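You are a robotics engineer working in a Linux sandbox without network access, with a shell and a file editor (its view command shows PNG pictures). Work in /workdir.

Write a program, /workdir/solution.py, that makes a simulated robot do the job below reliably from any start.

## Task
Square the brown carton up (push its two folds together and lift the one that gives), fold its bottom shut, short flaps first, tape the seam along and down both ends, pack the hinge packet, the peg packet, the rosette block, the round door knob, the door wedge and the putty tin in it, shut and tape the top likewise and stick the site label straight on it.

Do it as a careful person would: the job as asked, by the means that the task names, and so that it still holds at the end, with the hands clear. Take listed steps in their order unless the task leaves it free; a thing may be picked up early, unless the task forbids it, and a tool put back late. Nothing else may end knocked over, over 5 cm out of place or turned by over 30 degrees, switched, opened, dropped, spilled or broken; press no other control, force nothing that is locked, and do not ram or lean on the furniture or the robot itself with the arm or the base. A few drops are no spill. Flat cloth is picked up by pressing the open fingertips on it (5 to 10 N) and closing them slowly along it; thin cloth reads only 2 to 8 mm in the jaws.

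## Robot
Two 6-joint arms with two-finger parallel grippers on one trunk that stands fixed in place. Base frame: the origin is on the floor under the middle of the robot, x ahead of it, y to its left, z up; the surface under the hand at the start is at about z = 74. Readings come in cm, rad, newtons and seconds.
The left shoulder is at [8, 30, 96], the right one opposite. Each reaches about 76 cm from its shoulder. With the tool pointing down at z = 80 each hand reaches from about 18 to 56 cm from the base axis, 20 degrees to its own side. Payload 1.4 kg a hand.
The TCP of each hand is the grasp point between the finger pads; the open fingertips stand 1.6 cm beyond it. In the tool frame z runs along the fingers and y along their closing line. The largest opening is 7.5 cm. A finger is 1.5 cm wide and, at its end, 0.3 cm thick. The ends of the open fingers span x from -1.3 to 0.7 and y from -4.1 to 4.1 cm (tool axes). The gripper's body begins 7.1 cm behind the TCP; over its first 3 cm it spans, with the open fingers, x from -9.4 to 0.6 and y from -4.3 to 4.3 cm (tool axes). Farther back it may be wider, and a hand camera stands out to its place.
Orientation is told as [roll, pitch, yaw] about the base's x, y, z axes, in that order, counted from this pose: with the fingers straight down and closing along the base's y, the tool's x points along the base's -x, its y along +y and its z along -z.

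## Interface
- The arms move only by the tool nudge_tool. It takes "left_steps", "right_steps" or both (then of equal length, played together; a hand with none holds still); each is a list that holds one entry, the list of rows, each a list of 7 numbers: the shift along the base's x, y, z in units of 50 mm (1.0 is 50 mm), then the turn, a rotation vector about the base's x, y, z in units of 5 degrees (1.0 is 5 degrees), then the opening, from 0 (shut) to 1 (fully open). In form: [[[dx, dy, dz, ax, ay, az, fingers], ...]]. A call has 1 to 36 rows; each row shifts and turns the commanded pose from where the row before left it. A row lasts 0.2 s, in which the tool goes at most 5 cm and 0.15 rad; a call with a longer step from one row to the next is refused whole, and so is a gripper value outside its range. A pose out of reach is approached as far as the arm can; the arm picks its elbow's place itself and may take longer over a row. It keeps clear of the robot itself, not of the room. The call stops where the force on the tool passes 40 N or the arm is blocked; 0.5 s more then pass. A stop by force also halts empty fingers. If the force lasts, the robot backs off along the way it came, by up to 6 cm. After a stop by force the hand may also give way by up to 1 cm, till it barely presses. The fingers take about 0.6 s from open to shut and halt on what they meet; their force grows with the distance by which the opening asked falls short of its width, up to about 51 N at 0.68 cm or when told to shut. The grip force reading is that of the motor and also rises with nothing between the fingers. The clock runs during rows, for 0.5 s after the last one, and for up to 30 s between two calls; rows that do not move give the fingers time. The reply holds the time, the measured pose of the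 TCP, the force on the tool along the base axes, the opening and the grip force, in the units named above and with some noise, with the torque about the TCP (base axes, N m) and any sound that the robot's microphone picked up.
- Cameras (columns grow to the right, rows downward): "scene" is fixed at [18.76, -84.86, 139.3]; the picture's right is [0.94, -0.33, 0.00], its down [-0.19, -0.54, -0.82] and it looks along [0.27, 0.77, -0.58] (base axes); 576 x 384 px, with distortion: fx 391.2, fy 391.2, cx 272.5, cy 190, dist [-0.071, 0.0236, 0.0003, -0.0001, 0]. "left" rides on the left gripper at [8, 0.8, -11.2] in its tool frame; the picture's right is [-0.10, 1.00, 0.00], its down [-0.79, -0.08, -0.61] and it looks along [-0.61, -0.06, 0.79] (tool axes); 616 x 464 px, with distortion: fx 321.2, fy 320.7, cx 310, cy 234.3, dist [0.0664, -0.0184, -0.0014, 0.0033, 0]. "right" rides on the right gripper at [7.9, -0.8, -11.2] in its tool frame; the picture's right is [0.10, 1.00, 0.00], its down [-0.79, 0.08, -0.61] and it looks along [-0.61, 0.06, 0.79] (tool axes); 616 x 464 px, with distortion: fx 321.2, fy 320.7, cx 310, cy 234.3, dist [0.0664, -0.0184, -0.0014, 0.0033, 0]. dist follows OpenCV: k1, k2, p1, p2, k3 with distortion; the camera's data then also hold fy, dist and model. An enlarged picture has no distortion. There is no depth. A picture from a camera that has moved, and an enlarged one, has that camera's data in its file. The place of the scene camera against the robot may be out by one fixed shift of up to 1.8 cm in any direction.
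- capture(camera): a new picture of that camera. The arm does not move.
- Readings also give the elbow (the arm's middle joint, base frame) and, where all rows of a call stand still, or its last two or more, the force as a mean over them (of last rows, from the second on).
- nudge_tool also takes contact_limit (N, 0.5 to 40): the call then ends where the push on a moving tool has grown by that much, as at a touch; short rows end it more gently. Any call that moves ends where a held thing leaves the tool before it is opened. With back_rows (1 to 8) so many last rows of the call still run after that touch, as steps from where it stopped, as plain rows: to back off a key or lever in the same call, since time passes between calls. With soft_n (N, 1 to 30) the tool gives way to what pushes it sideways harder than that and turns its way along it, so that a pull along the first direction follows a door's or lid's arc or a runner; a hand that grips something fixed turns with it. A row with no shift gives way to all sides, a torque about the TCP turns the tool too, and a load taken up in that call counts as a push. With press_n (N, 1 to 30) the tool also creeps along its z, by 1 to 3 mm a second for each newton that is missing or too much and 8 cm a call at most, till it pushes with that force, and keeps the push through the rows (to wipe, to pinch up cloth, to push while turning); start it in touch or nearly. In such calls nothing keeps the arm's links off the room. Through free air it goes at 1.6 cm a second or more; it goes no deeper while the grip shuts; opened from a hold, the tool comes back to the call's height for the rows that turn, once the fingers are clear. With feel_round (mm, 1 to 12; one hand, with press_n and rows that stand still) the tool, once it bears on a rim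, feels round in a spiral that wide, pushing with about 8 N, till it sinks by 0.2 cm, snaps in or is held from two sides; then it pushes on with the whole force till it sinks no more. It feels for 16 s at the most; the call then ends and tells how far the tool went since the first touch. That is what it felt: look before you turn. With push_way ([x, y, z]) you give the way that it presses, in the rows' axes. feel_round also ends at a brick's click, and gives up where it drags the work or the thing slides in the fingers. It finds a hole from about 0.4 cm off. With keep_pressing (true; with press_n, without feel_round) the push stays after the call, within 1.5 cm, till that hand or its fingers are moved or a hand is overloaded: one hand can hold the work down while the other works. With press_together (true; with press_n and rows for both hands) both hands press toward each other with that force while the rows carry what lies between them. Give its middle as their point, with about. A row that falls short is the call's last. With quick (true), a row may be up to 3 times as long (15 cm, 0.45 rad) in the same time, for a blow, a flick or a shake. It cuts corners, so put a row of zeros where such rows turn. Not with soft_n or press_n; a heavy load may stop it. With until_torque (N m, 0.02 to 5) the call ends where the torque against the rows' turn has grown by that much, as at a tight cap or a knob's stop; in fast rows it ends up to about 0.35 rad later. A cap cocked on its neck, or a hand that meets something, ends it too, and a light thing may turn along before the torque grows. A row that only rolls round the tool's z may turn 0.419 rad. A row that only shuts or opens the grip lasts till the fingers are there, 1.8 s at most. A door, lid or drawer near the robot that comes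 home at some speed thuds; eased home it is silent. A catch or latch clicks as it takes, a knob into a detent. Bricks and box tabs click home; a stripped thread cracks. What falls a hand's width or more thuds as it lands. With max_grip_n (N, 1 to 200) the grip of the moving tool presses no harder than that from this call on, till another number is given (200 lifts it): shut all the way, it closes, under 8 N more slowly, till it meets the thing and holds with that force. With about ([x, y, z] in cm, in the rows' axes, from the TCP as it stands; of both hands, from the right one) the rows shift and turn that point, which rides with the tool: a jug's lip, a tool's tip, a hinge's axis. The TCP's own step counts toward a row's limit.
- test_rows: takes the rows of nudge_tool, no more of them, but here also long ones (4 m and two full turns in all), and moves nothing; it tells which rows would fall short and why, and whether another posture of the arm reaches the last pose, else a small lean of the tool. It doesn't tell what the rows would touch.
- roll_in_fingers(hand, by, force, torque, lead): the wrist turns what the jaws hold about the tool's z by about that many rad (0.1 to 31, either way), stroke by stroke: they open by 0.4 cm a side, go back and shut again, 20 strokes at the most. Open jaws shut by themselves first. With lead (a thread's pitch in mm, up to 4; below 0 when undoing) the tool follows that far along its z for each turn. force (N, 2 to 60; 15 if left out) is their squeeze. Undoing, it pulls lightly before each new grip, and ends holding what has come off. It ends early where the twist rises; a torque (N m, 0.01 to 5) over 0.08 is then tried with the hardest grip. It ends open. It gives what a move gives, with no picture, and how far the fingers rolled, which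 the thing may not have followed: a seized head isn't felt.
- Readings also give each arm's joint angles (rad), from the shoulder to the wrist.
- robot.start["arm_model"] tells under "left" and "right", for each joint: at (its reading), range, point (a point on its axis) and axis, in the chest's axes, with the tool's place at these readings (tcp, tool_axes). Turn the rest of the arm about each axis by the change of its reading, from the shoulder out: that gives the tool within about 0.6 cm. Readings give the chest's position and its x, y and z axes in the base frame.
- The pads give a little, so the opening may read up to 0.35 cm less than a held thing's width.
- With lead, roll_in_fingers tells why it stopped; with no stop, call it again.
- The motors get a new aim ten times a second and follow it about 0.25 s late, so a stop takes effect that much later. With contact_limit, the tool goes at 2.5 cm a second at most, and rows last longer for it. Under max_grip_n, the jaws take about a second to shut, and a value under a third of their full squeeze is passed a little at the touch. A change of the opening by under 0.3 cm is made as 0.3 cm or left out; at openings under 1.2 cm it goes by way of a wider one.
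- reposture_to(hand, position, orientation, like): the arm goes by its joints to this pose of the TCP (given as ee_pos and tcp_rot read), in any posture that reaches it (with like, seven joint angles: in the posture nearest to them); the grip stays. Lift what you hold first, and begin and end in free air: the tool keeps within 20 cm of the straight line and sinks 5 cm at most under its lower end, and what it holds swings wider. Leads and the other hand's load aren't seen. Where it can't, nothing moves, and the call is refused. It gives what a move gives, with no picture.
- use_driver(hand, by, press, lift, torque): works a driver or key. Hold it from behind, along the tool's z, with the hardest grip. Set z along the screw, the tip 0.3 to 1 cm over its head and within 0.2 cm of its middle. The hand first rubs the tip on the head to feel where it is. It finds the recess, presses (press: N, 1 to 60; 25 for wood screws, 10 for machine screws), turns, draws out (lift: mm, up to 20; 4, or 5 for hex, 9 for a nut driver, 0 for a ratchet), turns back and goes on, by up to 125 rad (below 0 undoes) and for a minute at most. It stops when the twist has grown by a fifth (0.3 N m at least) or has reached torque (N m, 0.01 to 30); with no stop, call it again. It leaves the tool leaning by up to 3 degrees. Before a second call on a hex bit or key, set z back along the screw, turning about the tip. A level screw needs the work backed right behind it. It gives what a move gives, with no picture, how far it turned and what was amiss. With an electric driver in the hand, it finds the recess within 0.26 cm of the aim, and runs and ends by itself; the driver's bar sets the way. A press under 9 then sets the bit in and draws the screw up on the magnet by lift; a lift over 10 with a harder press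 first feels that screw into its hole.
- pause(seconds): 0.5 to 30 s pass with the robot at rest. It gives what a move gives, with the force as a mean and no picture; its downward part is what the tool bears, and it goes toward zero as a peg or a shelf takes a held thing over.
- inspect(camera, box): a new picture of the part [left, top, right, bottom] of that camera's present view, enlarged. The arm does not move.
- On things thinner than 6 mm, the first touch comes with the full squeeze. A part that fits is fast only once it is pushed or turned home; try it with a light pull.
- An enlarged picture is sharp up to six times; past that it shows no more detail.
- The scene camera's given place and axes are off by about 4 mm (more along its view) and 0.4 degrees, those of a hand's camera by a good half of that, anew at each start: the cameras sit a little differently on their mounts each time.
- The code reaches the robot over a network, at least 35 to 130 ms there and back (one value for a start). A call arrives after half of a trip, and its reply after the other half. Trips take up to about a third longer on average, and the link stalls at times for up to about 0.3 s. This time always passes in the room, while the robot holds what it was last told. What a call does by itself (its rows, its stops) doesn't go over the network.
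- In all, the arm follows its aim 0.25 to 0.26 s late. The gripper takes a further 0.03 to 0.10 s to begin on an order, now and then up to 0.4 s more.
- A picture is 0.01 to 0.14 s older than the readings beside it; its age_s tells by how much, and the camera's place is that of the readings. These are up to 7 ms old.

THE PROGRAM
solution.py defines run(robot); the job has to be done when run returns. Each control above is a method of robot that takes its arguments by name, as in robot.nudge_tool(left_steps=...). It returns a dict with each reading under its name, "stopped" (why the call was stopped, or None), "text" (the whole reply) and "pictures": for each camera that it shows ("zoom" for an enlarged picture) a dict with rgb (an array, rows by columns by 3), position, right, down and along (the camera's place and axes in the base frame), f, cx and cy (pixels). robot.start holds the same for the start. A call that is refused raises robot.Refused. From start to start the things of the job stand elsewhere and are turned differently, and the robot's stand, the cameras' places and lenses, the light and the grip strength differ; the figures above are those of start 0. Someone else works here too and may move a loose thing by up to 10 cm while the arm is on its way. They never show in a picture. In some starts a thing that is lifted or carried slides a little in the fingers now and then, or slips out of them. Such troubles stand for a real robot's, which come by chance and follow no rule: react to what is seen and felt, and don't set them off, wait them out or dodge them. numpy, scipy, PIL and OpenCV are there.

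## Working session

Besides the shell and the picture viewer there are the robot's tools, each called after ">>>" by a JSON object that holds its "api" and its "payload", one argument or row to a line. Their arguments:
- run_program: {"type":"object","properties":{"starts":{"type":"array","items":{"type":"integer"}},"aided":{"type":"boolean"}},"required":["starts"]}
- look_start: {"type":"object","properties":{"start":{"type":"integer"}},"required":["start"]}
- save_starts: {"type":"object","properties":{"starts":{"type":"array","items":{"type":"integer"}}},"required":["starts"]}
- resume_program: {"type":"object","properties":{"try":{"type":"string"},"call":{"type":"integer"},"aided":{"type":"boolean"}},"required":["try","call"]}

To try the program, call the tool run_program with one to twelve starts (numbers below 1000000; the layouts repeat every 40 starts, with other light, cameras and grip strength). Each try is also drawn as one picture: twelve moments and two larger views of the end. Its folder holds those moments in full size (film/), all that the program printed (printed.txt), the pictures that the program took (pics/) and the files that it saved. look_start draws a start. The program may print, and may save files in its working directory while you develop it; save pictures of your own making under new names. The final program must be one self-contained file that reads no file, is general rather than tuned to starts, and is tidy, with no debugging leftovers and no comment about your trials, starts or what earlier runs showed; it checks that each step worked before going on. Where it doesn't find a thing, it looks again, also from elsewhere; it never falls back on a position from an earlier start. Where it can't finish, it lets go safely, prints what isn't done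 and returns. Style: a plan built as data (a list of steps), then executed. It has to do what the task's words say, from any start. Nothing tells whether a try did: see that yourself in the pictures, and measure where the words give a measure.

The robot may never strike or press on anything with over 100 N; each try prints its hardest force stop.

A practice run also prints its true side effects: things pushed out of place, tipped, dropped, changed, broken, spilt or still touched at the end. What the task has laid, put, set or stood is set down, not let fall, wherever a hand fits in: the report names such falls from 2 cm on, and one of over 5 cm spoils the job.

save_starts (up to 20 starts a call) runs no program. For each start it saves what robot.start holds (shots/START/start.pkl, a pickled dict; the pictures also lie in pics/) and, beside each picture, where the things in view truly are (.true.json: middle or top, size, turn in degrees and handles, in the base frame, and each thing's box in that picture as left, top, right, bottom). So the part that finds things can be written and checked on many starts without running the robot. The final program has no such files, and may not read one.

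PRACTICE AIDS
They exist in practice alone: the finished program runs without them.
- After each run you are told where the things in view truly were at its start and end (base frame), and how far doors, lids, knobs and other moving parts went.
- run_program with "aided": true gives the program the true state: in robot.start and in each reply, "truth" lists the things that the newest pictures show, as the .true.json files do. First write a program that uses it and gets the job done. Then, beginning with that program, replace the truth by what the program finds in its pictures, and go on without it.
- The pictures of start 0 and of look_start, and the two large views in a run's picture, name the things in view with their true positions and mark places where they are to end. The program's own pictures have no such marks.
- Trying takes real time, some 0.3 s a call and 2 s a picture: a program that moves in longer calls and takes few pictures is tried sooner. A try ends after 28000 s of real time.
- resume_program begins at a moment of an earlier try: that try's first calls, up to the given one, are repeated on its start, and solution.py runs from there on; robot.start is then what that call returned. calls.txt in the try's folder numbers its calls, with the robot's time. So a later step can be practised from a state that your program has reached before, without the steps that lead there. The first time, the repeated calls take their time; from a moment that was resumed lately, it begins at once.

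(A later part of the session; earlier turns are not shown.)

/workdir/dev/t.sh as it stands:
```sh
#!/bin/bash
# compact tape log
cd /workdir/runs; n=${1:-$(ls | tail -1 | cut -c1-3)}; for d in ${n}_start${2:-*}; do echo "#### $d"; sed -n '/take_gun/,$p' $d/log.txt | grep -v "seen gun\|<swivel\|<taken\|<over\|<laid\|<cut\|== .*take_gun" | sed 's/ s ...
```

```bash
cd /workdir && cat src/c_room.py; cat dev/aid.py
```

```text
# ---------------------------------------------------------------- the things and the room between them

LONG, SHORT, WALL, FLAP, CARD = 12.0, 8.5, 5.05, 8.4, 0.35
ITEMS = {'hinge packet': (8.0, 4.8, 2.8), 'peg packet': (7.5, 4.5, 3.4), 'rosette block': (5.6, 5.6, 2.4),
         'round door knob': (4.8, 4.8, 3.9), 'door wedge': (8.4, 3.6, 3.0), 'putty tin': (5.4, 5.4, 3.4)}
TURNS = {'hinge packet': 180, 'peg packet': 180, 'rosette block': 90, 'round door knob': 0, 'door wedge': 360, 'putty tin': 0}
SIZES = {**ITEMS, 'gun': (30.7, 12.5, 5.8), 'feeder': (15.2, 12.0, 7.5)}


def prism(corners, foot, top, paint):
    """The faces and edges of an upright prism; `top` may give each corner a height of its own."""
    low, high = (np.column_stack([corners, np.broadcast_to(z, len(corners))]) for z in (foot, top))
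    n, after = len(corners), np.roll(np.arange(len(corners)), -1)
    faces = [*np.stack([low, low[after], high[after], high], 1)] + [high[[i, i + 1, n - 2 - i, n - 1 - i]] for i in range(n // 2 - 1)]
    edges = [np.stack(ends, 1) for ends in [(low, low[after]), (high, high[after])] + [(low, high)] * (n == 4)]
    return np.array(faces), np.vstack(edges), [paint] * len(faces)


def slab(x0, x1, width, foot, top, paint, y=0.0):
    return prism([(x, y + s * width / 2) for x, s in ((x0, -1), (x0, 1), (x1, 1), (x1, -1))], foot, top, paint)


def drum(radius, foot, top, paint, x=0.0, y=0.0):
    return prism([(x + radius * cos(a), y + radius * sin(a)) for a in range(0, 360, 30)], foot, top, paint)


SHAPES = {
    'hinge packet': [slab(-4, 4, 4.8, 0, 2.8, 'blue')],
    'peg packet': [slab(-3.75, 3.75, 4.5, 0, 3.4, 'green')],
    'rosette block': [slab(-2.8, 2.8, 5.6, 0, 2.0, 'mahogany')],
    'round door knob': [drum(2.2, 0, 0.4, 'black'), drum(2.42, 2.4, 3.2, 'black')],
    'door wedge': [slab(-4.2, 4.2, 3.6, 0, [3.4, 3.4, 0.3, 0.3], 'pine')],
    'putty tin': [drum(2.74, 0, 3.4, 'red')],
    'gun': [slab(-15.35, -3, 3.0, 1.7, 4.1, 'blue', -1.7), drum(5.5, 0.5, 5.3, 'orange', 3.4, 0.8),
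            drum(3.7, 5.3, 5.4, 'blue', 3.4, 0.8), drum(1.2, 0.4, 5.4, None, 14.15, -5.05)],
    'feeder': [slab(-4.4, 7.6, 11.8, 0, 7.3, None), slab(-6.7, 4.7, 7.6, 7.5, 7.51, 'white')],
}


class Thing:
    """An upright block of the given size, by default standing on the table."""

    def __init__(self, size, place, yaw=0.0, foot=TABLE, name=None):
        self.size, self.yaw, self.name = np.array(size, float), yaw, name
        self.centre = level(place, foot + size[2] / 2)

    @property
    def axes(self):
        return turn(Z, self.yaw)

    @property
    def foot(self):
        return self.centre[2] - self.size[2] / 2

    def block(self):
        return self

    def distance(self, points):
        beyond = np.abs((points - self.centre) @ self.axes) - self.size / 2
        return norm(np.maximum(beyond, 0)) + np.minimum(beyond.max(-1), 0)

    def varied(self, change):
        return Thing(self.size, self.centre + vec(*change[:2], 0), wrap(self.yaw + change[2]), self.foot, self.name)

    def shape(self):
        faces, edges, paints = (np.concatenate(part) for part in zip(*SHAPES[self.name]))
        origin = level(self.centre, self.foot)
        return origin + faces @ self.axes.T, origin + edges @ self.axes.T, paints


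class Carton:
    """The carton as twelve panels. Its own x runs along the short walls, y along the long ones, z to the upper end.

    A pitch of -90 lays that end toward the robot; a skew of -90 folds the walls flat.
    Flap angles (0 open, 90 shut) are those of the left, right, near and far flap.
    """

    def __init__(self, place, yaw, pitch=0.0, skew=0.0, upper=(0, 0, 0, 0), lower=(0, 0, 0, 0)):
        self.place, self.yaw, self.pitch, self.skew = level(place, TABLE), yaw, pitch, skew
        self.upper, self.lower = np.array(upper, float), np.array(lower, float)

    def but(self, **changes):
        return Carton(**{**vars(self), **changes})

    @property
    def axes(self):
        return turn(Z, self.yaw) @ turn(Y, self.pitch)

    @property
    def centre(self):
        return self.place + Z * (CARD / 2 - (self.own_panels() @ self.axes[2]).min())

    def own_panels(self):
        short = vec(cos(self.skew), sin(self.skew), 0)
        walls = [(s * LONG * Y, short, SHORT, s * np.cross(short, Z), WALL - 0.2) for s in (1, -1)]
        walls += [(s * SHORT * short, Y, LONG, -s * X, WALL + 0.15) for s in (-1, 1)]
        walls = [(mid - inward * CARD / 2, along, half, inward, hinge) for mid, along, half, inward, hinge in walls]
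        panels = [[mid + along * half * i + Z * hinge * j for i, j in ((-1, -1), (1, -1), (1, 1), (-1, 1))]
                  for mid, along, half, _, hinge in walls]
        for end, angles in ((Z, self.upper), (-Z, self.lower)):
            for (mid, along, half, inward, hinge), angle in zip(walls, angles):
                flap = FLAP * (end * cos(angle) + inward * sin(angle))
                panels.append([mid + end * hinge + along * (half - 0.3) * i + flap * j
                               for i, j in ((-1, 0), (1, 0), (1, 1), (-1, 1))])
        return np.array(panels)

    def panels(self):
        return self.centre + self.own_panels() @ self.axes.T

    def varied(self, change):
        return self.but(place=self.place + vec(*change[:2], 0), yaw=self.yaw + change[2],
                        skew=max(-88.0, self.skew + change[3]), upper=np.minimum(self.upper + change[4:8], [170, 170, 91, 91]))

    def shape(self):
        panels = self.panels()
        normals = np.cross(panels[:, 1] - panels[:, 0], panels[:, 3] - panels[:, 0])[:, None]
        faces = np.vstack([panels + side * normals / norm(normals)[..., None] for side in (CARD / 2, -CARD / 2)])
        return faces, np.stack([faces, np.roll(faces, -1, 1)], 2).reshape(-1, 2, 3), np.array(['card'] * 24)

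    def block(self):
        corners = (self.panels().reshape(-1, 3) - self.place) @ turn(Z, self.yaw)
        low, high = corners.min(0) - CARD / 2, corners.max(0) + CARD / 2
        return Thing(high - low, self.place + turn(Z, self.yaw) @ (low + high) / 2, self.yaw)


PLATFORM = Thing((29, 91, 10.2), (2.5, 0), foot=76)
FINGER = np.array([(0.4, -1.3), (-0.4, -1.3), (0.3, 0), (-1.5, 0), (0.1, 1.3), (-2.6, 1.3), (-0.2, 2.6), (-3.9, 2.6),
                   (-0.4, 4.2), (-3, 4.2), (-5.7, 4.2), (-8.3, 5.2)])
PALM = np.array([(x, y, -7, 1.8) for x in (-1, -4.4, -7.8) for y in (-2.7, 0, 2.7)]
                + [(-4.4, 0, z, 3.1) for z in (-10.5, -13.5, -16.6)]
                + [(8, 0, -11.2, 1.8), (5, 0, -11, 0.8), (2, 0, -11, 0.8)])


def line(a, b, count):
    return np.linspace(a, b, count)


def balls(points, radius):
    return np.column_stack([points, np.broadcast_to(radius, len(points))])


def moved(spheres, p, R):
    return balls(p + spheres[:, :3] @ R.T, spheres[:, 3])


def body(hand, q, opening):
    """Spheres (centre and radius) that fill an arm with its hand."""
    p, R, points, axes = chain(hand, q)
    radius = 0.3 + 0.15 * (FINGER[:, 1] + 1.3)
    fingers = [np.column_stack([FINGER[:, 0], s * (opening / 2 + radius - 0.15), -FINGER[:, 1], radius]) for s in (1, -1)]
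    motor = SIDE[hand] * axes[4] * 7.2
    return np.vstack([moved(np.vstack([*fingers, PALM]), p, R), balls(line(points[4], points[4] + motor, 3), 3.1),
                      balls(line(points[3], points[3] + motor, 2), 3.3), balls(line(points[3], points[2], 7), 4.3),
                      balls(line(points[2], points[1], 6), 5.0)])


def gap(a, b):
    return (cdist(a[:, :3], b[:, :3]) - a[:, 3:] - b[:, 3]).min()


def room(spheres, blocks):
    return min((block.distance(spheres[:, :3]) - spheres[:, 3]).min() for block in blocks)


class Limb:
    """The other arm, as something to keep clear of."""

    def __init__(self, arm):
        self.spheres = np.vstack([body(arm.hand, joints(arm.hand, *arm.aim)[0], 7.5 * arm.grip), moved(arm.held, *arm.aim)])

    def distance(self, points):
        return (cdist(points, self.spheres[:, :3]) - self.spheres[:, 3]).min(1)


def blocks_of(bot, *but):
    return [thing.block() for name, thing in bot.things.items() if name not in but]


def clearance(bot, hand, pose, opening, blocks, least=0.0):
    """How far the arm and what it holds keep from the blocks, the table and the platform; below 0 out of reach."""
    q, margin = joints(hand, *pose)
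    if margin < least:
        return 30 * margin - 5
    spheres = body(hand, q, opening)
    plain = room(spheres[:-3], [PLATFORM])
    spheres = np.vstack([spheres, moved(bot.arm[hand].held, *pose)])
    return min(plain, room(spheres, blocks or [PLATFORM]), (spheres[:, 2] - spheres[:, 3]).min() - TABLE + 1.5)


def ways_between(hand, start, end):
    """Ways from pose to pose: through the joints, then over rising heights, then by postures off to the side."""
    for height in (0, 86, 92, 98, 104, 110):
        rise, fall = ([(q, R) for q in line(p, level(p, max(p[2], height)), int(max(height - p[2], 0) / 3) + 1)]
                      for p, R in (start, end))
        rise, fall = ([part[0]] + [pose for pose in part[1:] if joints(hand, *pose)[1] > 0] for part in (rise, fall))
        yield rise[1:] + swing(hand, rise[-1], fall[-1]) + fall[-2::-1]
    chance, ends = np.random.default_rng(0), np.array([joints(hand, *pose)[0] for pose in (start, end)])
    for spread in line(0.15, 0.5, 120):
        q = chance.dirichlet((1, 1)) @ ends + spread * chance.normal(size=6)
        by = chain(hand, np.clip(q, LIMITS[:, 0] + 0.1, LIMITS[:, 1] - 0.1))[:2]
        yield swing(hand, start, by) + swing(hand, by, end)


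def route(bot, hand, end, opening, blocks):
    """The first way to a pose that keeps clear of all things; at its ends it may be as near as they are."""
    start = bot.arm[hand].aim
    width = 7.5 * max(opening, bot.arm[hand].grip)
    least = min(0.01, reach(hand, (start, end))) - 0.01
    ends = [(pose[0], clearance(bot, hand, pose, width, blocks, least)) for pose in (start, end)]
    best = (-np.inf, None)
    for way in ways_between(hand, start, end):
        spare = np.inf
        for pose in way:
            asked = min(2.5, *(free - 0.3 + 0.25 * norm(pose[0] - p) for p, free in ends))
            spare = min(spare, clearance(bot, hand, pose, width, blocks, least) - asked)
            if spare < best[0]:
                break
        if spare > best[0] + 0.2 or spare >= 0:
            best = spare, way
        if spare >= 0:
            break
    require(best[0] > -2, f'no free way for the {hand} hand')
    return [(*pose, opening) for pose in best[1]]


def travel(bot, **goals):
    """Takes hands through free air to (position, axes, opening); one after the other where they would meet."""
    def least_gap(stages):
        at = {h: bot.arm[h].aim for h in HANDS}
        gaps = []
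        for stage in stages:
            for k in range(max(map(len, stage.values()))):
                at.update({h: way[min(k, len(way) - 1)][:2] for h, way in stage.items()})
                gaps.append(gap(*(body(h, joints(h, *at[h])[0], 7.5) for h in HANDS)))
        return min(min(gaps), 3.0)

    for arm in [bot.arm[h] for h in HANDS if h not in goals and not norm(bot.arm[h].push) and not len(bot.arm[h].held)]:
        if any(room(body(h, joints(h, *goal[:2])[0], 7.5), [Limb(arm)]) < 2 for h, goal in goals.items()):
            goals[arm.hand] = *posture(arm.hand, ASIDE), 1
    blocks = blocks_of(bot) + [Limb(bot.arm[h]) for h in HANDS if h not in goals]
    ways = {h: route(bot, h, goal[:2], goal[2], blocks) for h, goal in goals.items()}
    singly = [{h: way} for h, way in ways.items()]
    stages = max(([ways], singly, singly[::-1]), key=least_gap)
    if len(goals) == 2 and least_gap(stages) < 1:
        for hand, other, goal in (('right', bot.left, (*posture('right', ASIDE), goals['right'][2])),
                                  ('left', bot.right, goals['left']), ('right', bot.left, goals['right'])):
            bot.go(hand, *route(bot, hand, goal[:2], goal[2], blocks + [Limb(other)]), step=4.5, turn_step=0.14)
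    else:
        for stage in stages:
            bot.move(**stage, step=4.5, turn_step=0.14)
    bot.regain()


def eyeing(target, bearing, slope, distance):
    """The tool pose whose camera sees a point beside the fingers, looking along a bearing and down a slope."""
    out = -turn(Z, bearing) @ X
    R = end_on(out, 90 - slope - 20)
    return target + distance * (out * cos(slope) + Z * sin(slope)) - R @ vec(8, 0, -11.2), R


def end_on(out, lean):
    """Tool axes for a hand that leans toward `out` and closes across it, with its camera on that side."""
    return frame(-Z * cos(lean) - out * sin(lean), np.cross(out, Z))


def against(edge, way, R, depth):
    """The TCP at which shut fingers, pushing along `way` with their tips `depth` below a level edge, touch it."""
    h = np.linspace(-1.6, 4.6, 63)
    back = np.interp(h, [-1.6, 0, 2.5, 3.8, 4.6], [-0.6, -2, -4.5, -6.5, -9.4])
    rims = np.vstack([np.column_stack([x, s * (0.79 + 0.305 * h), -h]) for x in (back, 0.59 - 0.07 * h) for s in (1, -1)])
    rims = rims @ R.T
    height, along = rims[:, 2].min() + depth, np.cross(Z, way)
    return edge - Z * height - way * (rims[rims[:, 2] <= height] @ way).max() - along * (1.2 * R[:, 2] @ along)


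# ================================================================ DEV ONLY
import builtins, copy, glob, pickle, time, traceback
np.set_printoptions(precision=2, suppress=True, linewidth=170, legacy='1.25')
DRY = globals().get('DRY', False)
LOG = open('log.txt', 'w')
import sys, types
SOL = sys.modules['sol'] = types.ModuleType('sol')
for _c in (Thing, Carton): _c.__module__ = 'sol'; setattr(SOL, _c.__name__, _c)
def note(*a):
    builtins.print(*[round(float(v), 2) if isinstance(v, (float, np.floating)) else v for v in a], file=LOG, flush=True)
class Proxy:
    def __init__(s, robot):
        s.robot, s.start, s.Refused = robot, robot.start, robot.Refused
        s.truth, s.fresh, s.calls, s.last, s.t, s.reply = {}, {}, 0, 0, robot.start['t'], robot.start
        s.take(robot.start)
    def take(s, r):
        if r.get('truth'):
            s.fresh = {t['name']: t for t in r['truth']}; s.truth.update(s.fresh)
        if 'left_ee_pos' in r:
            s.t, s.last, s.reply = r['t'], s.calls, r
            odd = [l for l in r['text'].split('\n') if l and not l.startswith(('t:', 'left_', 'right_', 'chest', 'stops so far', 'left joints allow', 'right joints allow'))]
            if odd: note('   !! t=%.0f' % s.t, ' | '.join(odd)[:240], '||', r['stopped'] or '')
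        return r
    def __getattr__(s, name):
        def call(**k):
            s.calls += 1
            return s.take(getattr(s.robot, name)(**k))
        return call
VIEWS = []
class DevBot(Bot):
    def look(b, camera):
        v = Bot.look(b, camera)
        v.truth, v.t, v.tag, v.sum = b.robot.fresh, b.robot.t, b.known.get('tag'), int(v.rgb.sum())
        VIEWS.append(v)
        for old in VIEWS[22:-8]: old.maps = {}
        return v
    def solve(b, hand, p, R, opening):
        if DRY: DRY(b, hand, p, R, opening)
        return Bot.solve(b, hand, p, R, opening) if not DRY else joints(hand, p, R)[0]
def show(b, tag='', hands=HANDS):
    if DRY: return
    for h in hands:
        a = b.arm[h]; p, R = a.pose(); r = b.robot.reply
        note(f"[{tag}] t={b.robot.t:.0f} {h[0]} p={p.round(1)} dp={(p - a.aim[0]).round(1)} dR={np.degrees(rotvec(R @ a.aim[1].T)).round(0)} P={a.felt().round(1)} op={a.opening} q={np.degrees(a.angles()).round().astype(int)} lag={np.degrees(joints(h, *a.sent)[0] + a.offset - a.angles()).round().astype(int)}")
def light(v):
    w = copy.copy(v); w.rgb = w.free = w.maps = None; w.shape = v.rgb.shape if v.rgb is not None else v.shape
    return w.__dict__
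def dev_play(robot, plan):
    P = Proxy(robot); b = DevBot(P); first = 0; snaps = {}
    if P.t > .2:
        found = [(abs(t - P.t) + sum(norm(v['at'][h] - b.arm[h].read_at[0]) for h in HANDS), -i, t, f)
                 for i, f in enumerate(sorted(glob.glob('/workdir/runs/*/index.pkl'))) for t, v in pickle.load(open(f, 'rb')).items()]
        gap, _, t, f = min(found); S = pickle.load(open(f.replace('index', 'state'), 'rb'))[t]
        note('resumed', f, t, gap, S['name'])
        for h in HANDS: b.arm[h].__dict__.update(S['arms'][h])
        b.known, first, P.calls, P.truth = S['known'], S['k'] + 1, S['call'], {**S['truth'], **P.truth}
        b.things = S['things']
        first = globals().get('FIRST', first)
    try:
        for k, (step, *args) in list(enumerate(plan))[first:]:
            b.known['tag'] = step.__name__; t0 = time.process_time()
            step(b, *args)
            note(f'== {k} {step.__name__} t={P.t:.1f} call={P.last} cpu={time.process_time() - t0:.0f}')
            if DRY: DRY(b, None, step.__name__); continue
            known = {n: v for n, v in b.known.items() if n not in ('survey', 'last views')}
            snaps[P.t] = copy.deepcopy(dict(at={h: b.arm[h].read_at[0] for h in HANDS}, arms={h: b.arm[h].__dict__ for h in HANDS}, known=known, things=b.things, k=k, name=step.__name__, call=P.last, truth=P.truth))
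    except Exception as e:
        note('FAILED in', k, step.__name__, 't=%.0f' % P.t, repr(e), '' if isinstance(e, Trouble) else traceback.format_exc()[-600:], '|', ' < '.join(f'{f.name}:{f.lineno}' for f in traceback.extract_tb(e.__traceback__)[:0:-1]))
        if DRY: builtins.print('FAILED in', step.__name__, traceback.format_exc()[-700:] if not isinstance(e, Trouble) else e)
        else: show(b, 'fail'); P.capture(camera='scene')
    if not DRY:
        pickle.dump(snaps, open('state.pkl', 'wb')); pickle.dump({t: dict(at=v['at']) for t, v in snaps.items()}, open('index.pkl', 'wb'))
        pickle.dump(dict(views=[light(v) for v in VIEWS], truth=P.truth, offset={h: b.arm[h].offset for h in HANDS}), open('views.pkl', 'wb'))
```

```bash
cd /workdir && for s in 0 3 4 9; do echo "### $s"; sed -n '/square_up/,/true_up/p' runs/091_start$s/log.txt | cut -c1-200; done
```

```text
### 0
== 5 square_up t=150.3 call=84 cpu=3
   <at> t=158 xy=[45.3  3.1] yaw=3 skew=-16 up=[0 0 0 0] lo=[0 0 0 0] op 5.25 7.48
   <lifted> t=160 xy=[43.7  3.2] yaw=3 skew=-16 up=[ 0  0  0 -1] lo=[0 0 0 0] DZ=3.1 TILT=15 op 3.37 7.48
   <pinch> t=162 xy=[43.5  3.2] yaw=2 skew=-15 up=[ 0  0  0 -1] lo=[0 0 0 0] DZ=3.8 TILT=19 op 0.27 7.48
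   <down> t=167 xy=[40.   3.7] yaw=-0 skew=25 up=[ 0  2 -1 -3] lo=[0 0 3 0] DZ=5.3 TILT=90 op 0.27 7.48
   !! t=169 left hand out of reach, approached as far as the arm can: row 1 (row 1: the arm can't take that pose from this posture; short by 0.0 cm and 0.087 rad) || 
   seen xy=[40.1  3.8] yaw=1 skew=-25 up=[4 2 1 3] m=0.23[  0.5    0.85 232.31] | err [0.3 0.1] -0 sk 0 fl [3 2 2 1] lo [0 0 2 0]
== 6 stand_up t=177.4 call=98 cpu=2
   <racked> t=188 xy=[38.7  0.1] yaw=-12 skew=40 up=[2 1 0 1] lo=[0 0 0 0] op 0.26 0.27
   <creased> t=194 xy=[38.8  0.4] yaw=2 skew=-3 up=[2 0 0 0] lo=[0 0 0 0] op 0.26 0.27
   <creased> t=198 xy=[38.8  0.1] yaw=1 skew=-1 up=[0 1 0 0] lo=[0 0 0 0] op 0.26 0.27
   seen xy=[39.   0.2] yaw=2 skew=-2 up=[ 7 11  2  1] m=0.24[  0.49   0.86 197.87] | err [0.3 0.2] 1 sk -0 fl [7 2 2 1] lo [0 0 0 0]
== 7 true_up t=202.5 call=110 cpu=2
### 3
== 5 square_up t=146.3 call=82 cpu=4
   <at> t=153 xy=[46.1  9.4] yaw=-5 skew=-21 up=[ 0  0  0 -1] lo=[0 0 0 0] op 5.25 7.47
   <lifted> t=156 xy=[43.2  9.5] yaw=-6 skew=-20 up=[ 0  0  0 -2] lo=[0 0 0 0] DZ=4.9 TILT=26 op 3.36 7.47
   <pinch> t=157 xy=[43.3  9.5] yaw=-6 skew=-20 up=[ 0  0  0 -2] lo=[0 0 0 0] DZ=5.4 TILT=29 op 0.27 7.47
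   <down> t=162 xy=[46.6  7.4] yaw=-2 skew=-74 up=[0 0 0 0] lo=[0 0 0 0] DZ=11.0 TILT=84 op 0.27 7.47
   seen xy=[31.  14.3] yaw=10 skew=-62 up=[-2  4 -4  2] m=-0.20[  0.03   0.8  230.13] | err [-3.7  2.8] 24 sk -106 fl [ 0  0 -4  0] lo [ 1 -1 -1  1] DZ=-6.5 TILT=90
   seen xy=[33.9 -1.7] yaw=-5 skew=-58 up=[ 1  2 -3  1] m=-0.23[  0.02   0.65 464.64] | err [ -0.8 -13.2] 9 sk -101 fl [0 0 0 0] lo [ 1 -1 -1  1] DZ=-6.5 TILT=90
   seen xy=[36.3  3.5] yaw=-6 skew=-53 up=[ 1 -2  0 -1] m=-0.23[  0.03   0.58 660.36] | err [ 1.5 -8. ] 8 sk -96 fl [2 0 0 0] lo [ 1  0 -1  1] DZ=-6.5 TILT=90
FAILED in 6 stand_up t=182 Trouble('the carton is not where and as it should be')  | require:29 < find:1125 < stand_up:1331
[fail] t=182 l p=[ 34.4  20.  103.7] dp=[-1.2  0.7 -1.3] dR=[2. 6. 4.] P=[ 0.1 -0.6  1.5] op=7.5 q=[ 11   4  88  80  62 -62] lag=[ 0  1 -1  1 -2 -3]
[fail] t=182 r p=[ 17.9 -12.4 109.1] dp=[-0.  -0.2  0.4] dR=[ 1. -0.  0.] P=[-0.5  0.1  0.1] op=7.47 q=[ 63 -25 100  76 107  29] lag=[ 1  0  1 -1  1  1]
### 4
== 5 square_up t=187.9 call=118 cpu=4
   <at> t=195 xy=[45.2  8.7] yaw=5 skew=-20 up=[ 1  0  0 -1] lo=[0 0 0 0] op 5.3 7.49
   <lifted> t=198 xy=[42.3  8.4] yaw=6 skew=-20 up=[ 1  0  0 -2] lo=[0 0 0 0] DZ=4.7 TILT=24 op 3.41 7.49
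   <pinch> t=199 xy=[42.4  8.4] yaw=5 skew=-19 up=[ 1  0  0 -3] lo=[0 0 0 0] DZ=5.1 TILT=27 op 0.26 7.49
   <down> t=204 xy=[44.8  6.4] yaw=-2 skew=-62 up=[ 1 -4  0  6] lo=[0 0 0 0] DZ=9.0 TILT=89 op 0.26 7.49
   seen xy=[28.5  3.3] yaw=-25 skew=-20 up=[ 0  0  1 -7] m=-0.15[  0.09   0.73 273.04] | err [-1.7 -6.9] -28 sk 12 fl [ 0  0  1 -6] lo [-1  0  0  0] DZ=-5.3 TILT=90
   seen xy=[28.   0.1] yaw=-38 skew=-46 up=[ 3  4  0 -9] m=-0.21[  0.03   0.72 491.97] | err [ -2.3 -10.1] -41 sk -14 fl [ 3  3 -1 -8] lo [0 0 0 0] DZ=-5.3 TILT=90
   seen xy=[28.7  8.2] yaw=-7 skew=-62 up=[ 6 -3 -1 -8] m=-0.23[  0.01   0.73 533.98] | err [-1.5 -2. ] -11 sk -30 fl [ 6 -4  0 -7] lo [-1  0  0  0] DZ=-5.3 TILT=90
FAILED in 6 stand_up t=223 Trouble('the carton is not where and as it should be')  | require:29 < find:1125 < stand_up:1331
[fail] t=223 l p=[ 27.9  22.4 107.4] dp=[-0.8  0.4 -1.3] dR=[1. 6. 2.] P=[-0.4 -0.   3.1] op=7.49 q=[  9 -13  94  84  65 -49] lag=[ 0  1 -2  1 -2 -3]
[fail] t=223 r p=[ 17.8 -11.8 109.1] dp=[-0.1  0.4  0.4] dR=[ 1. -0.  2.] P=[ 0.8 -0.  -1. ] op=7.49 q=[ 64 -24 100  76 106  28] lag=[ 0 -1  1 -1  2  2]
### 9
== 5 square_up t=153.2 call=84 cpu=4
   <at> t=160 xy=[49.9 15. ] yaw=1 skew=-17 up=[0 0 0 0] lo=[0 0 0 0] op 5.29 7.48
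   <lifted> t=163 xy=[47.5 15.1] yaw=1 skew=-17 up=[ 0  0  0 -2] lo=[0 0 0 0] DZ=4.7 TILT=24 op 3.39 7.48
   <pinch> t=164 xy=[47.5 15.1] yaw=1 skew=-17 up=[ 0  0  0 -4] lo=[0 0 0 0] DZ=5.0 TILT=27 op 0.28 7.48
   <down> t=169 xy=[49.9  7.8] yaw=-0 skew=-83 up=[0 0 0 1] lo=[0 0 0 0] DZ=12.3 TILT=87 op 0.28 7.48
   seen xy=[41.8  1.4] yaw=-2 skew=-57 up=[ 0 -4  5 -5] m=-0.21[  0.05   0.6  313.79] | err [  4.3 -10.3] 17 sk -104 fl [0 0 5 0] lo [ 1 -1 -1  1] DZ=-7.6 TILT=90
   seen xy=[37.4  3.8] yaw=-9 skew=-44 up=[ 0 -5 -3 -5] m=-0.26[  0.     0.59 513.62] | err [-0.1 -7.9] 10 sk -91 fl [ 0 -5 -3  0] lo [ 1 -1 -1  0] DZ=-7.6 TILT=90
   seen xy=[33.1 12.2] yaw=-10 skew=-42 up=[ 1 -3  4  0] m=-0.23[  0.02   0.7  585.61] | err [-4.4  0.5] 10 sk -89 fl [2 0 4 0] lo [ 1  0 -1  1] DZ=-7.6 TILT=90
FAILED in 6 stand_up t=188 Trouble('the carton is not where and as it should be')  | require:29 < find:1125 < stand_up:1331
[fail] t=188 l p=[ 36.8  19.4 103.6] dp=[-0.8  0.1 -1.4] dR=[1. 5. 2.] P=[0.1 0.1 1.8] op=7.5 q=[ 11   9  83  80  61 -63] lag=[-1  1 -1  1 -2 -3]
[fail] t=188 r p=[ 20.  -12.1 108.9] dp=[0.1 0.1 0.2] dR=[ 1. -0.  0.] P=[-0.3  0.  -0.1] op=7.48 q=[ 58 -23 100  73 104  24] lag=[ 1 -1  1 -1  1  1]
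```

```bash
cd /workdir && for s in 12 14; do echo "### $s"; sed -n '/== 4 bring/,$p' runs/091_start$s/log.txt | cut -c1-220; done; for s in 0 3 4 5 7 9; do echo "### $s"; sed -n '/== 4 bring/,/== 5/p' runs/091_start$s/log.txt | cut -c1-120; done
```

```text
### 12
== 4 bring_carton t=138.7 call=74 cpu=2
   seen xy=[44.6 -2. ] yaw=14 skew=-88 up=[0 0 0 0] m=0.29[  0.47   0.95 152.22] | err [ 0.3 -0.4] -1 sk 0 fl [0 0 0 0] lo [0 0 0 0]
ledge -0.38 1.03
pressed 0.94
leaned 0.88
   !! t=163 stopped in row 17 (left hand): the force on the tool passed its limit at 40 N (the readings are from after the stop); the commanded pose is now the measured one || stopped in row 17 (left hand): the force on 
FAILED in 5 square_up t=163 Trouble('a move was stopped')  | require:29 < move:295 < go:334 < square_up:1273
[fail] t=163 l p=[29.8  1.7 75.1] dp=[ 0.1  0.2 -0.3] dR=[ 1. -2. -0.] P=[  3.3   1.1 -11.6] op=0.0 q=[ 66  44 108  21 124 -13] lag=[-1  3  1 -1 -5  1]
[fail] t=163 r p=[ 46.6 -17.1  85.6] dp=[0. 0. 0.] dR=[0. 0. 0.] P=[0. 0. 0.] op=4.98 q=[ 6 38 86 45 60 -1] lag=[0 0 0 0 0 0]
### 14
== 4 bring_carton t=113.8 call=67 cpu=0
   seen xy=[54. -0.] yaw=7 skew=-88 up=[0 0 0 0] m=0.31[  0.56   0.97 138.97] | err [ 0.2 -0.2] 0 sk 0 fl [0 0 0 0] lo [0 0 0 0]
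ledge -0.54 0.67
pressed 0.24
leaned 0.21
   <40> t=140 xy=[54.2  0.6] yaw=6 skew=-88 up=[0 0 0 0] lo=[0 0 0 0] op 0.0 4.98
   <90> t=143 xy=[54.2  0.6] yaw=6 skew=-88 up=[0 0 0 0] lo=[0 0 0 0] op 0.0 4.98
   <139> t=146 xy=[54.2  0.6] yaw=6 skew=-88 up=[0 0 0 0] lo=[0 0 0 0] op 0.0 4.98
   seen xy=[53.2  6.4] yaw=5 skew=-87 up=[ 1 -1  8 -4] m=0.12[  0.32   0.92 238.64] | err [-1.   5.8] -2 sk 1 fl [ 1 -1  8 -4] lo [0 0 0 0]
FAILED in 5 square_up t=156 Trouble('the carton has not stayed open')  | require:29 < square_up:1283
[fail] t=156 l p=[ 40.   27.1 106.6] dp=[0.7 0.3 0.2] dR=[ 1. -2.  0.] P=[-1.2 -0.2  0.3] op=7.49 q=[ -2   4  82  73  65 -52] lag=[ 0 -1 -1  3 -2 -1]
[fail] t=156 r p=[ 39.4 -12.9 106.6] dp=[0.1 0.1 0.2] dR=[ 0. -0.  0.] P=[ 0.3  0.2 -0.4] op=7.48 q=[ 23   7  80  65  73 -28] lag=[ 0 -1  1  1  1  0]
### 0
== 4 bring_carton t=106.8 call=61 cpu=2
   seen xy=[45. -4.] yaw=1 skew=-88 up=[0 0 0 0] m=0.32[  0.55   0.98 148.27] | err [ 0.2 -0.1] -0 sk 0 fl [0 0 0 0] lo 
ledge -0.32 0.68
pressed 0.27
leaned 0.15
   <40> t=133 xy=[45.5 -1.5] yaw=2 skew=-55 up=[0 0 0 0] lo=[0 0 0 0] op 0.0 5.02
   <90> t=136 xy=[45.1  5.2] yaw=2 skew=-1 up=[0 0 1 0] lo=[0 0 0 0] op 0.0 5.0
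   <139> t=139 xy=[44.9 11.4] yaw=2 skew=45 up=[0 0 0 0] lo=[0 0 0 0] op 0.0 4.98
   seen xy=[45.3  3.2] yaw=3 skew=-18 up=[ 0  2 -1 -3] m=0.28[  0.54   0.91 221.43] | err [-0.   0.1] 0 sk -2 fl [ 0  2 
== 5 square_up t=150.3 call=84 cpu=3
### 3
== 4 bring_carton t=106.4 call=61 cpu=2
   seen xy=[44.5  2.4] yaw=-8 skew=-88 up=[0 0 0 0] m=0.30[  0.52   0.95 129.7 ] | err [-0.2 -0.4] -2 sk 0 fl [0 0 0 0] 
ledge -0.32 0.63
pressed 0.23
leaned 0.17
   <40> t=130 xy=[45.4  4.8] yaw=-5 skew=-57 up=[0 0 0 0] lo=[0 0 0 0] op 0.0 5.01
   <90> t=133 xy=[46.1 12.1] yaw=-4 skew=-2 up=[0 0 0 0] lo=[0 0 0 0] op 0.0 4.98
   <139> t=136 xy=[46.5 18.3] yaw=-4 skew=45 up=[0 0 0 0] lo=[0 0 0 0] op 0.0 4.95
   seen xy=[46.1  9. ] yaw=-6 skew=-21 up=[ 0  0 -3 -1] m=0.22[  0.43   0.83 227.74] | err [ 0.1 -0.5] -1 sk -0 fl [0 0 
== 5 square_up t=146.3 call=82 cpu=4
### 4
== 4 bring_carton t=144.7 call=95 cpu=2
   seen xy=[44.8  1.3] yaw=1 skew=-88 up=[0 0 0 0] m=0.31[  0.49   0.98 128.54] | err [-0.1 -0.4] -1 sk 0 fl [0 0 0 0] l
ledge -0.25 0.54
pressed 0.24
leaned 0.14
   <40> t=170 xy=[45.4  4.2] yaw=5 skew=-56 up=[0 0 0 0] lo=[0 0 0 0] op 0.0 5.02
   <90> t=173 xy=[44.9 11.2] yaw=5 skew=-3 up=[0 0 0 0] lo=[0 0 0 0] op 0.0 4.99
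   <139> t=176 xy=[44.3 17.6] yaw=5 skew=45 up=[ 0  0  0 -1] lo=[0 0 0 0] op 0.0 4.94
   seen xy=[45.2  8.9] yaw=4 skew=-23 up=[ 1  2 -1 -7] m=0.20[  0.39   0.88 231.32] | err [-0.   0.2] -1 sk -3 fl [-1  2
== 5 square_up t=187.9 call=118 cpu=4
### 5
== 4 bring_carton t=109.6 call=62 cpu=2
   seen xy=[47.6  6.2] yaw=0 skew=-88 up=[0 0 0 0] m=0.31[  0.51   0.97 141.22] | err [ 0.2 -0.1] 0 sk 0 fl [0 0 0 0] lo
ledge -0.24 0.82
pressed 0.26
leaned 0.15
   <40> t=135 xy=[47.9  8.4] yaw=1 skew=-60 up=[0 0 0 0] lo=[0 0 0 0] op 0.0 5.02
   <90> t=138 xy=[47.8 15.9] yaw=2 skew=-2 up=[0 0 0 0] lo=[0 0 0 0] op 0.0 4.99
   <139> t=141 xy=[47.6 22.3] yaw=2 skew=45 up=[0 0 0 0] lo=[0 0 0 0] op 0.0 4.93
   seen xy=[48.2 13.6] yaw=0 skew=-20 up=[ 3 -1  2 -3] m=0.26[  0.51   0.89 219.93] | err [0.  0.1] -1 sk -0 fl [ 3 -1  
== 5 square_up t=152.6 call=85 cpu=4
### 7
== 4 bring_carton t=143.8 call=87 cpu=7
   seen xy=[45.2 10.9] yaw=6 skew=-88 up=[0 0 0 0] m=0.29[  0.49   0.95 126.1 ] | err [ 0.2 -0.2] -1 sk 0 fl [0 0 0 0] l
ledge -0.47 0.83
pressed 0.17
leaned 0.08
   <40> t=169 xy=[45.4 13.2] yaw=7 skew=-59 up=[0 0 0 0] lo=[0 0 0 0] op 0.0 5.02
   <90> t=172 xy=[44.4 20.7] yaw=8 skew=-2 up=[0 0 0 0] lo=[0 0 0 0] op 0.0 4.99
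   <139> t=175 xy=[43.5 26.9] yaw=8 skew=45 up=[0 0 0 0] lo=[0 0 0 0] op 0.0 4.94
   seen xy=[45.4 17.9] yaw=7 skew=-22 up=[-1  2  2  1] m=0.27[  0.53   0.9  228.06] | err [ 0.1 -0. ] -1 sk -0 fl [-1  2
== 5 square_up t=188.8 call=110 cpu=4
### 9
== 4 bring_carton t=111.5 call=62 cpu=2
   seen xy=[49.6  7. ] yaw=3 skew=-88 up=[0 0 0 0] m=0.26[  0.44   0.95 131.81] | err [-0.1 -0.4] -0 sk 0 fl [0 0 0 0] l
ledge -0.1 0.72
pressed 0.29
leaned 0.15
   <40> t=136 xy=[50.2  9.5] yaw=3 skew=-57 up=[0 0 0 0] lo=[0 0 0 0] op 0.0 5.01
   <90> t=138 xy=[49.8 16.4] yaw=3 skew=-3 up=[0 0 0 0] lo=[0 0 0 0] op 0.0 4.98
   <139> t=142 xy=[49.5 22.8] yaw=3 skew=45 up=[0 0 0 0] lo=[0 0 0 0] op 0.0 4.98
   seen xy=[49.5 15.3] yaw=1 skew=-16 up=[-1 -2  2 -4] m=0.25[  0.49   0.87 219.63] | err [-0.3  0.1] -0 sk 0 fl [-2 -2 
== 5 square_up t=153.2 call=84 cpu=4
```

```bash
cd /workdir && cat src/g_tape.py; dev/t.sh 091 0
```

```text
# ---------------------------------------------------------------- the tape gun

ROLLER, HANDLE, ROLL = vec(14.15, -5.05, 0), vec(-7, -1.7, 0.1), vec(3.4, 0.8, 0)
REVERSED = rpy(0, 0, 180)
GUN = np.array([(u, -1.7, 0, 1.9) for u in (-13.8, -11, -8, -5)]
               + [(*(ROLL + 2.8 * turn(Z, angle) @ X), 3.0) for angle in range(0, 360, 60)]
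               + [(10, -3, 0, 2.9), (14.15, -5, 1.5, 1.4), (14.15, -5, -1.5, 1.4)])


def hold_of(gun, grip, up=0.0):
    return gun.centre + gun.axes @ HANDLE + up * Z, gun.axes @ grip


def carrying_grip(home):
    """The fingers point the farther ahead, the farther away the gun belongs."""
    return rpy(0, np.interp(home.centre[0], [40, 52], [-12, -35]), 0)


def taping_place(bot):
    """A little to the right of the work place, as far as the feeder leaves room for the gun."""
    places = [bot.known['work place'] + y * Y for y in (-5, -4, -3, -2, -1)]
    return max(places, key=lambda place: min(4.0, bot.things['feeder'].distance(place + vec(0, -17.6, 9))))


def parking_place(bot):
    """A free place where the gun lies across the right arm, so that the hand can take it either way round."""
    place = taping_place(bot)
    flat = bot.things['carton'].block()
    fixed = [bot.things['feeder'], Thing((30, 34, 27), place + 2 * Y)]
    lying = fixed + [Thing(flat.size + vec(0, 4, 0), middle, yaw) for middle, yaw in ((flat.centre, flat.yaw), (squaring_place(bot), flat.yaw / 2))]
    lying += [Thing((16, 12, 8), squaring_place(bot) - turn(Z, yaw) @ vec(3, 24, 0), yaw) for yaw in (flat.yaw, flat.yaw / 2)]
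    choices = []
    for radius in range(18, 49, 2):
        for bearing in range(-80, 40, 4):
            for across in (-110, -100, -90, -80, -70, 70, 80, 90, 100, 110):
                axes = turn(Z, bearing + across)
                gun = Thing(SIZES['gun'], vec(6, -30, 0) + turn(Z, bearing) @ X * radius - axes @ HANDLE, bearing + across, name='gun')
                spheres = moved(GUN, gun.centre, axes)
                on_table = min(spheres[4:, 0].min() - bot.known['edges'][0], spheres[4:, 1].min() - bot.known['edges'][1])
                choices.append((min(room(spheres, lying), on_table + 1, 5.0), gun))
    best = (-np.inf, None)
    for free, gun in sorted(choices, key=lambda c: (-c[0], norm(c[1].centre - bot.things['gun'].centre))):
        if free <= best[0]:
            break
        poses = [hold_of(gun, grip, up) for grip in (carrying_grip(bot.things['gun']), REVERSED) for up in (0, 8)]
        hands = [PLATFORM, fixed[0], Thing((17.4, 24.4, 19.2), place)]
        if reach('right', poses) > 0.08:
            free = min(free, *(1 + room(body('right', joints('right', *pose)[0], 5)[:-3], hands) for pose in poses))
            best = max(best, (free, gun), key=lambda choice: choice[0])
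    require(best[0] > -1, 'there is no room to lay the tape gun by')
    note('park', best[0], best[1].centre, best[1].yaw)
    return best[1]


def hold_gun(bot, shift, axes):
    arm, bot.known['gun in hand'] = bot.right, (shift, axes)
    arm.held, arm.load, arm.point = moved(GUN, shift, axes), (4.2, shift + axes @ X), shift + axes @ ROLLER


def take_gun(bot, grip):
    def plan():
        p, R = hold_of(bot.things['gun'], grip)
        return dict(right=(p - 5 * R[:, 2] + 2 * Z, R, 1)), p, R

    find(bot, 'gun', hands=['right'])
    _, p, R = approach(bot, 'gun', plan)
    gun, arm = bot.things['gun'], bot.right
    bot.known['target'] = 'gun'
    bot.go('right', (p - 3.5 * R[:, 2], R, 0.8), settle=1)
    bot.go('right', (p,), step=1, settle=1)
    bot.go('right', (None, None, 0), rest=4)
    require(1.5 < arm.opening < 2.9, 'the handle of the tape gun is not in the fingers')
    p, R = arm.pose()
    shift, axes = R.T @ (gun.centre - p), grip.T
    shift[1] = -(axes @ HANDLE)[1]
    hold_gun(bot, shift, axes)
    del bot.things['gun']
    spy_gun(bot, 'taken')
    bot.go('right', (arm.aim[0] + 9 * Z,), step=2)


def gun_pose(bot, point, at, axes):
    """The tool pose that brings a point of the held gun to a place, with the gun's axes as given."""
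    shift, held = bot.known['gun in hand']
    R = axes @ held.T
    return at - axes @ point - R @ shift, R


def lay_gun(bot, gun):
    arm = bot.right
    p, R = gun_pose(bot, NONE, gun.centre, gun.axes)
    travel(bot, right=(p + 9 * Z, R, 0))
    bot.go('right', (p + 3 * Z,), settle=1)
    spy_gun(bot, 'over')
    bot.go('right', (p,), step=0.6, rest=1)
    arm.held, arm.load, arm.point = np.zeros((0, 4)), (0.0, NONE), 1.2 * Z
    bot.go('right', (None, None, 0.7), rest=3)
    bot.go('right', (p - 5 * R[:, 2] + 2 * Z,))
    bot.things['gun'] = gun
    spy_gun(bot, 'laid')


def park_gun(bot):
    bot.known['home of the gun'], bot.known['parking place'] = bot.things['gun'], parking_place(bot)
    take_gun(bot, carrying_grip(bot.things['gun']))
    lay_gun(bot, bot.known['parking place'])


def make_room_for_gun(bot):
    """Slides the carton to the left as far as the gun and the hand that holds it need."""
    home, box = bot.known['home of the gun'], find(bot, 'carton')
    hand = body('right', joints('right', *hold_of(home, carrying_grip(home)))[0], 5.5)
    spheres = np.vstack([hand, moved(GUN, home.centre, home.axes)])
    shift = next(y for y in range(30) if room(spheres, [box.but(place=box.place + y * Y).block()]) > 3.5)
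    if shift:
        swivel(bot, LONG, 0, box.yaw + 90, 0, box.place + (shift + 1) * Y)


def return_gun(bot):
    home = bot.known['home of the gun']
    take_gun(bot, carrying_grip(home))
    lay_gun(bot, home)
    gun = find(bot, 'gun', hands=['right'])
    require(norm(gun.centre - home.centre) < 4 and abs(wrap(gun.yaw - home.yaw)) < 20, 'the tape gun is not back in its place')


def hold_down(bot):
    """The left hand presses on both long flaps, near the left end of the seam."""
    box = bot.things['carton']
    R = end_on(box.axes[:, 1], 40)
    p = tip(box.centre + 8.5 * box.axes[:, 1] + (WALL + CARD) * Z, R)
    travel(bot, left=(p + 4 * Z, R, 0.65))
    bot.go('left', (p + Z,), (p,), (None, None, None, -16 * Z), step=1)


def rolling(bot, y, z, lean, push=NONE):
    """The waypoint with the gun's roller so far along the seam from its middle, and so high over it."""
    box = bot.things['carton']
    along = box.axes[:, 1]
    u, v = along * sin(lean) - Z * cos(lean), -along * cos(lean) - Z * sin(lean)
    at = box.centre + y * along + (WALL + CARD + z) * Z
    return *gun_pose(bot, ROLLER, at, np.column_stack([u, v, np.cross(u, v)])), 0, push


def roller_at(bot):
    """How far beside the seam, along it from its middle and over it the readings put the roller."""
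    box, (p, R) = bot.things['carton'], bot.right.pose()
    return (p + R @ bot.right.point - box.centre) @ box.axes - (WALL + CARD) * Z


def sight_roller(bot):
    """The left camera sees the roller between its fingers; that tells how the gun has shifted in the other hand."""
    view, (p, R), (shift, axes) = bot.look('left'), bot.right.pose(), bot.known['gun in hand']
    steps = np.arange(-60, 61) / 10
    grid = p + (bot.right.point + steps[:, None, None] * axes[:, 0] + steps[:, None] * axes[:, 2]) @ R.T
    like = likeness(tones(view.sample(view.rgb, grid)) - view.table, 'orange').astype(np.float32)
    roller = np.pad(np.ones((25, 47), np.float32), ((0, 8), (8, 8)), constant_values=-1)
    match = cv2.matchTemplate(like, roller, cv2.TM_CCORR) / roller.size
    row, column = np.unravel_index(match.argmax(), match.shape)
    lower, aside = steps[row + 12], steps[column + 31]
    note('   sight', match.max(), lower, aside); spy_gun(bot, 'sight'); note(roller_at(bot))
    if match.max() > 0.4:
        F = turn(axes[:, 1], -np.degrees(aside / (ROLLER - HANDLE)[0]))
        hold_gun(bot, F @ shift + lower * axes[:, 0], F @ axes)


def start_tape(bot, aside):
    """Rolls up the right end wall, over the edge and on to the middle of the seam. True if the tape has stuck."""
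    across, along, _ = bot.things['carton'].axes.T

    def roll(*stages, **options):
        ways = [rolling(bot, *stage) for stage in stages]
        bot.go('right', *[(p + (aside + drift) * across, *rest) for p, *rest in ways], **options)
        spy_gun(bot, 'roll'); note(roller_at(bot))
        return roller_at(bot) - aside * X

    drift, bot.heard = 0.0, ''
    roll((-15, -6.4, 8), step=1.5, settle=2)
    drift -= 0.6 * roll((-13.4, -6.4, 8), (-13.4, -6.2, 8, 6 * along), step=0.5, rest=1)[0]
    x, wall, _ = roll((-13.4, -3, 8, 6 * along), step=0.6)
    for height in np.arange(-2, 4, 0.8) if 'rip' in bot.heard else ():
        drift -= 0.4 * x
        x, y, z = roll((-13.4, height, 8, 5.5 * along), step=0.4)
        if y > wall + 1.8:
            drift = 0.0
            roll((y + 0.5, z - 0.3, 6, 1.5 * along - 3 * Z), (y + 1.5, 1.2, 3, 1.5 * along - 8 * Z), step=0.5)
            bot.heard = ''
            if abs(roll((-1, 1.2, 0, along - 8 * Z), step=0.8)[1] + 1) < 3 and 'rip' in bot.heard:
                return True
            break
    _, y, z = roller_at(bot)
    roll((y, z, 5), (y - 2, z + 0.5, 5), (y - 2.5, 4, 5), (-16, 4, 8), step=1)
    return False


def lay_tape(bot):
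    """Rolls a strip up the right end wall and along the whole seam; the left hand makes way once the tape holds."""
    along = bot.things['carton'].axes[:, 1]
    travel(bot, right=rolling(bot, -16, 4, 8)[:3])
    for aside in (0, 0, -1.5, 1.5):
        bot.go('right', rolling(bot, -15.5, 3.2, 8), settle=1)
        require(bot.right.opening > 1.5, 'the tape gun has slipped from the fingers')
        sight_roller(bot)
        if start_tape(bot, aside):
            break
    else:
        raise Trouble('the tape does not stick')
    p, R = bot.left.aim
    bot.go('left', (None, None, None, NONE), (p + 3 * Z,), step=1)
    bot.go('left', (p + 5 * Z + 10 * along,), *swing('left', (p + 5 * Z + 10 * along, R), posture('left', ASIDE), 3), step=4.5)
    stages = (10.5, 1.2, 5, along - 8 * Z), (11.7, 1.2, 8, along - 6 * Z), (13, 1.4, 10)
    bot.go('right', *[rolling(bot, *stage) for stage in stages], step=1)
    spy_gun(bot, 'end')


def cut_tape(bot):
    """Lowers the roller beyond the far edge till the blade behind it meets the tape."""
    bot.heard = ''
    for y, lean in ((14.6, 10), (15.6, 20), (14.2, 25)):
        bot.go('right', rolling(bot, y, 1.5, lean), step=1)
        for z in np.arange(-0.8, -5, -0.8):
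            if 'snap' not in bot.heard:
                bot.go('right', rolling(bot, y, z, lean), step=0.5, rest=1)
                spy_gun(bot, 'cut')
        bot.go('right', rolling(bot, y, 1.5, lean), step=1)
        if 'snap' in bot.heard:
            break
    require('snap' in bot.heard, 'the tape is not cut')
    bot.go('right', rolling(bot, 15, 5, 5), rolling(bot, -12, 7, 0), step=4)


def taped(bot, views, points, across):
    """The share of the points on the carton at which some picture shows tape, which is less blue than the card beside it."""
    found = np.zeros(len(points), bool)
    for view in views:
        spots = np.array([points + aside * across for aside in (-6, -0.4, 0.4, 6)])
        shown = (view.sample(view.free, spots) > 250).all(0)
        shown &= first_hit(view.eye, points, bot.things['carton'].shape()[0]) > 0.985
        blue = tones(view.sample(view.rgb, spots))[..., 2]
        found |= shown & (blue[[1, 2]].max(0) < blue[[0, 3]].mean(0) - 0.15)
        note('   tape', view.camera, np.where(shown, (blue[[1, 2]].max(0) - blue[[0, 3]].mean(0)) * 100, 99).round().astype(int))
    return found.mean()


def lay_gun_by(bot):
    """Lays the gun down and looks whether the strip runs up the right end and along the seam."""
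    lay_gun(bot, bot.known['parking place'])
    bot.things['carton'] = bot.things['carton'].but(upper=[90] * 4)
    box = find(bot, 'carton')
    views, (across, along, _) = bot.known['last views'], box.axes.T
    top = box.centre + (WALL + CARD) * Z
    end = top - (LONG + CARD) * along
    require(taped(bot, views, line(end - Z, end - 4 * Z, 6), across) > 0.8, 'the tape is not down the end of the carton')
    require(taped(bot, views, line(end + along, top + 9 * along, 20), across) > 0.9, 'the tape is not along the seam')
#### 091_start0

 sight 0.53 -1.4 0.2
 <sight> r [ -0.4 -15.4 2.9]
[ 0.13 -15.57 2.67]
 <roll> r [ 0.1 -14.7 -7.9]
[ 0.06 -14.86 -6.69]
 <roll> r [ -0. -13.5 -7.8]
[ 0.12 -13.2 -6.46] rip
 <roll> r [ 0.4 -13.6 -3.8]
[ 0.47 -12.76 -2.44] rip
 <roll> r [ 0.1 -13.3 -2.8]
[ 0.34 -12.59 -1.4 ]
 <roll> r [ -0.1 -13.4 -2. ]
[ 0.07 -12.52 -0.61]
 <roll> r [ 0.1 -13.4 -1.2]
[ 0.1 -12.48 0.17] rip
 <roll> r [ -0. -13.3 -0.9]
[ 0.06 -12.45 0.47]
 <roll> r [ 0. -13.3 -0.2]
[ 0.05 -12.41 1.19]
 <roll> r [ -0. -13.3 0.7]
[ 0.06 -12.17 2.11] rip
 <roll> r [-0.6 -9.1 2.7] read [-0.48 -8.62 3.98] snap, rip
 <roll> r [ 0.8 -5.3 0.9] read [ 0.43 -5.25 1.82] rip
 <roll> r [0.7 0.1 1. ] read [0.52 0.29 1.82] rip, rip, snap
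 <end> r [ 0.3 14.8 0. ]
== 11 lay_tape t=311.6 call=164 cpu=0
FAILED in 12 cut_tape t=345 Trouble('the tape is not cut') | require:29 < cut_tape:1716
[fail] t=345 l p=[19.1 48.2 98.7] dp=[-0.3 -0.1 -0.2] dR=[-0. 0. 1.] P=[ 0.4 -0.5 1.5] op=4.74 q=[-50 -15 116 65 90 -20] lag=
[fail] t=345 r p=[ 37.3 -4.4 111.4] dp=[-0.1 -0.1 0.4] dR=[ 3. -1. -0.] P=[-1.2 -0.9 0.5] op=2.18 q=[ 58 -13 133 -33 148 25] l
```

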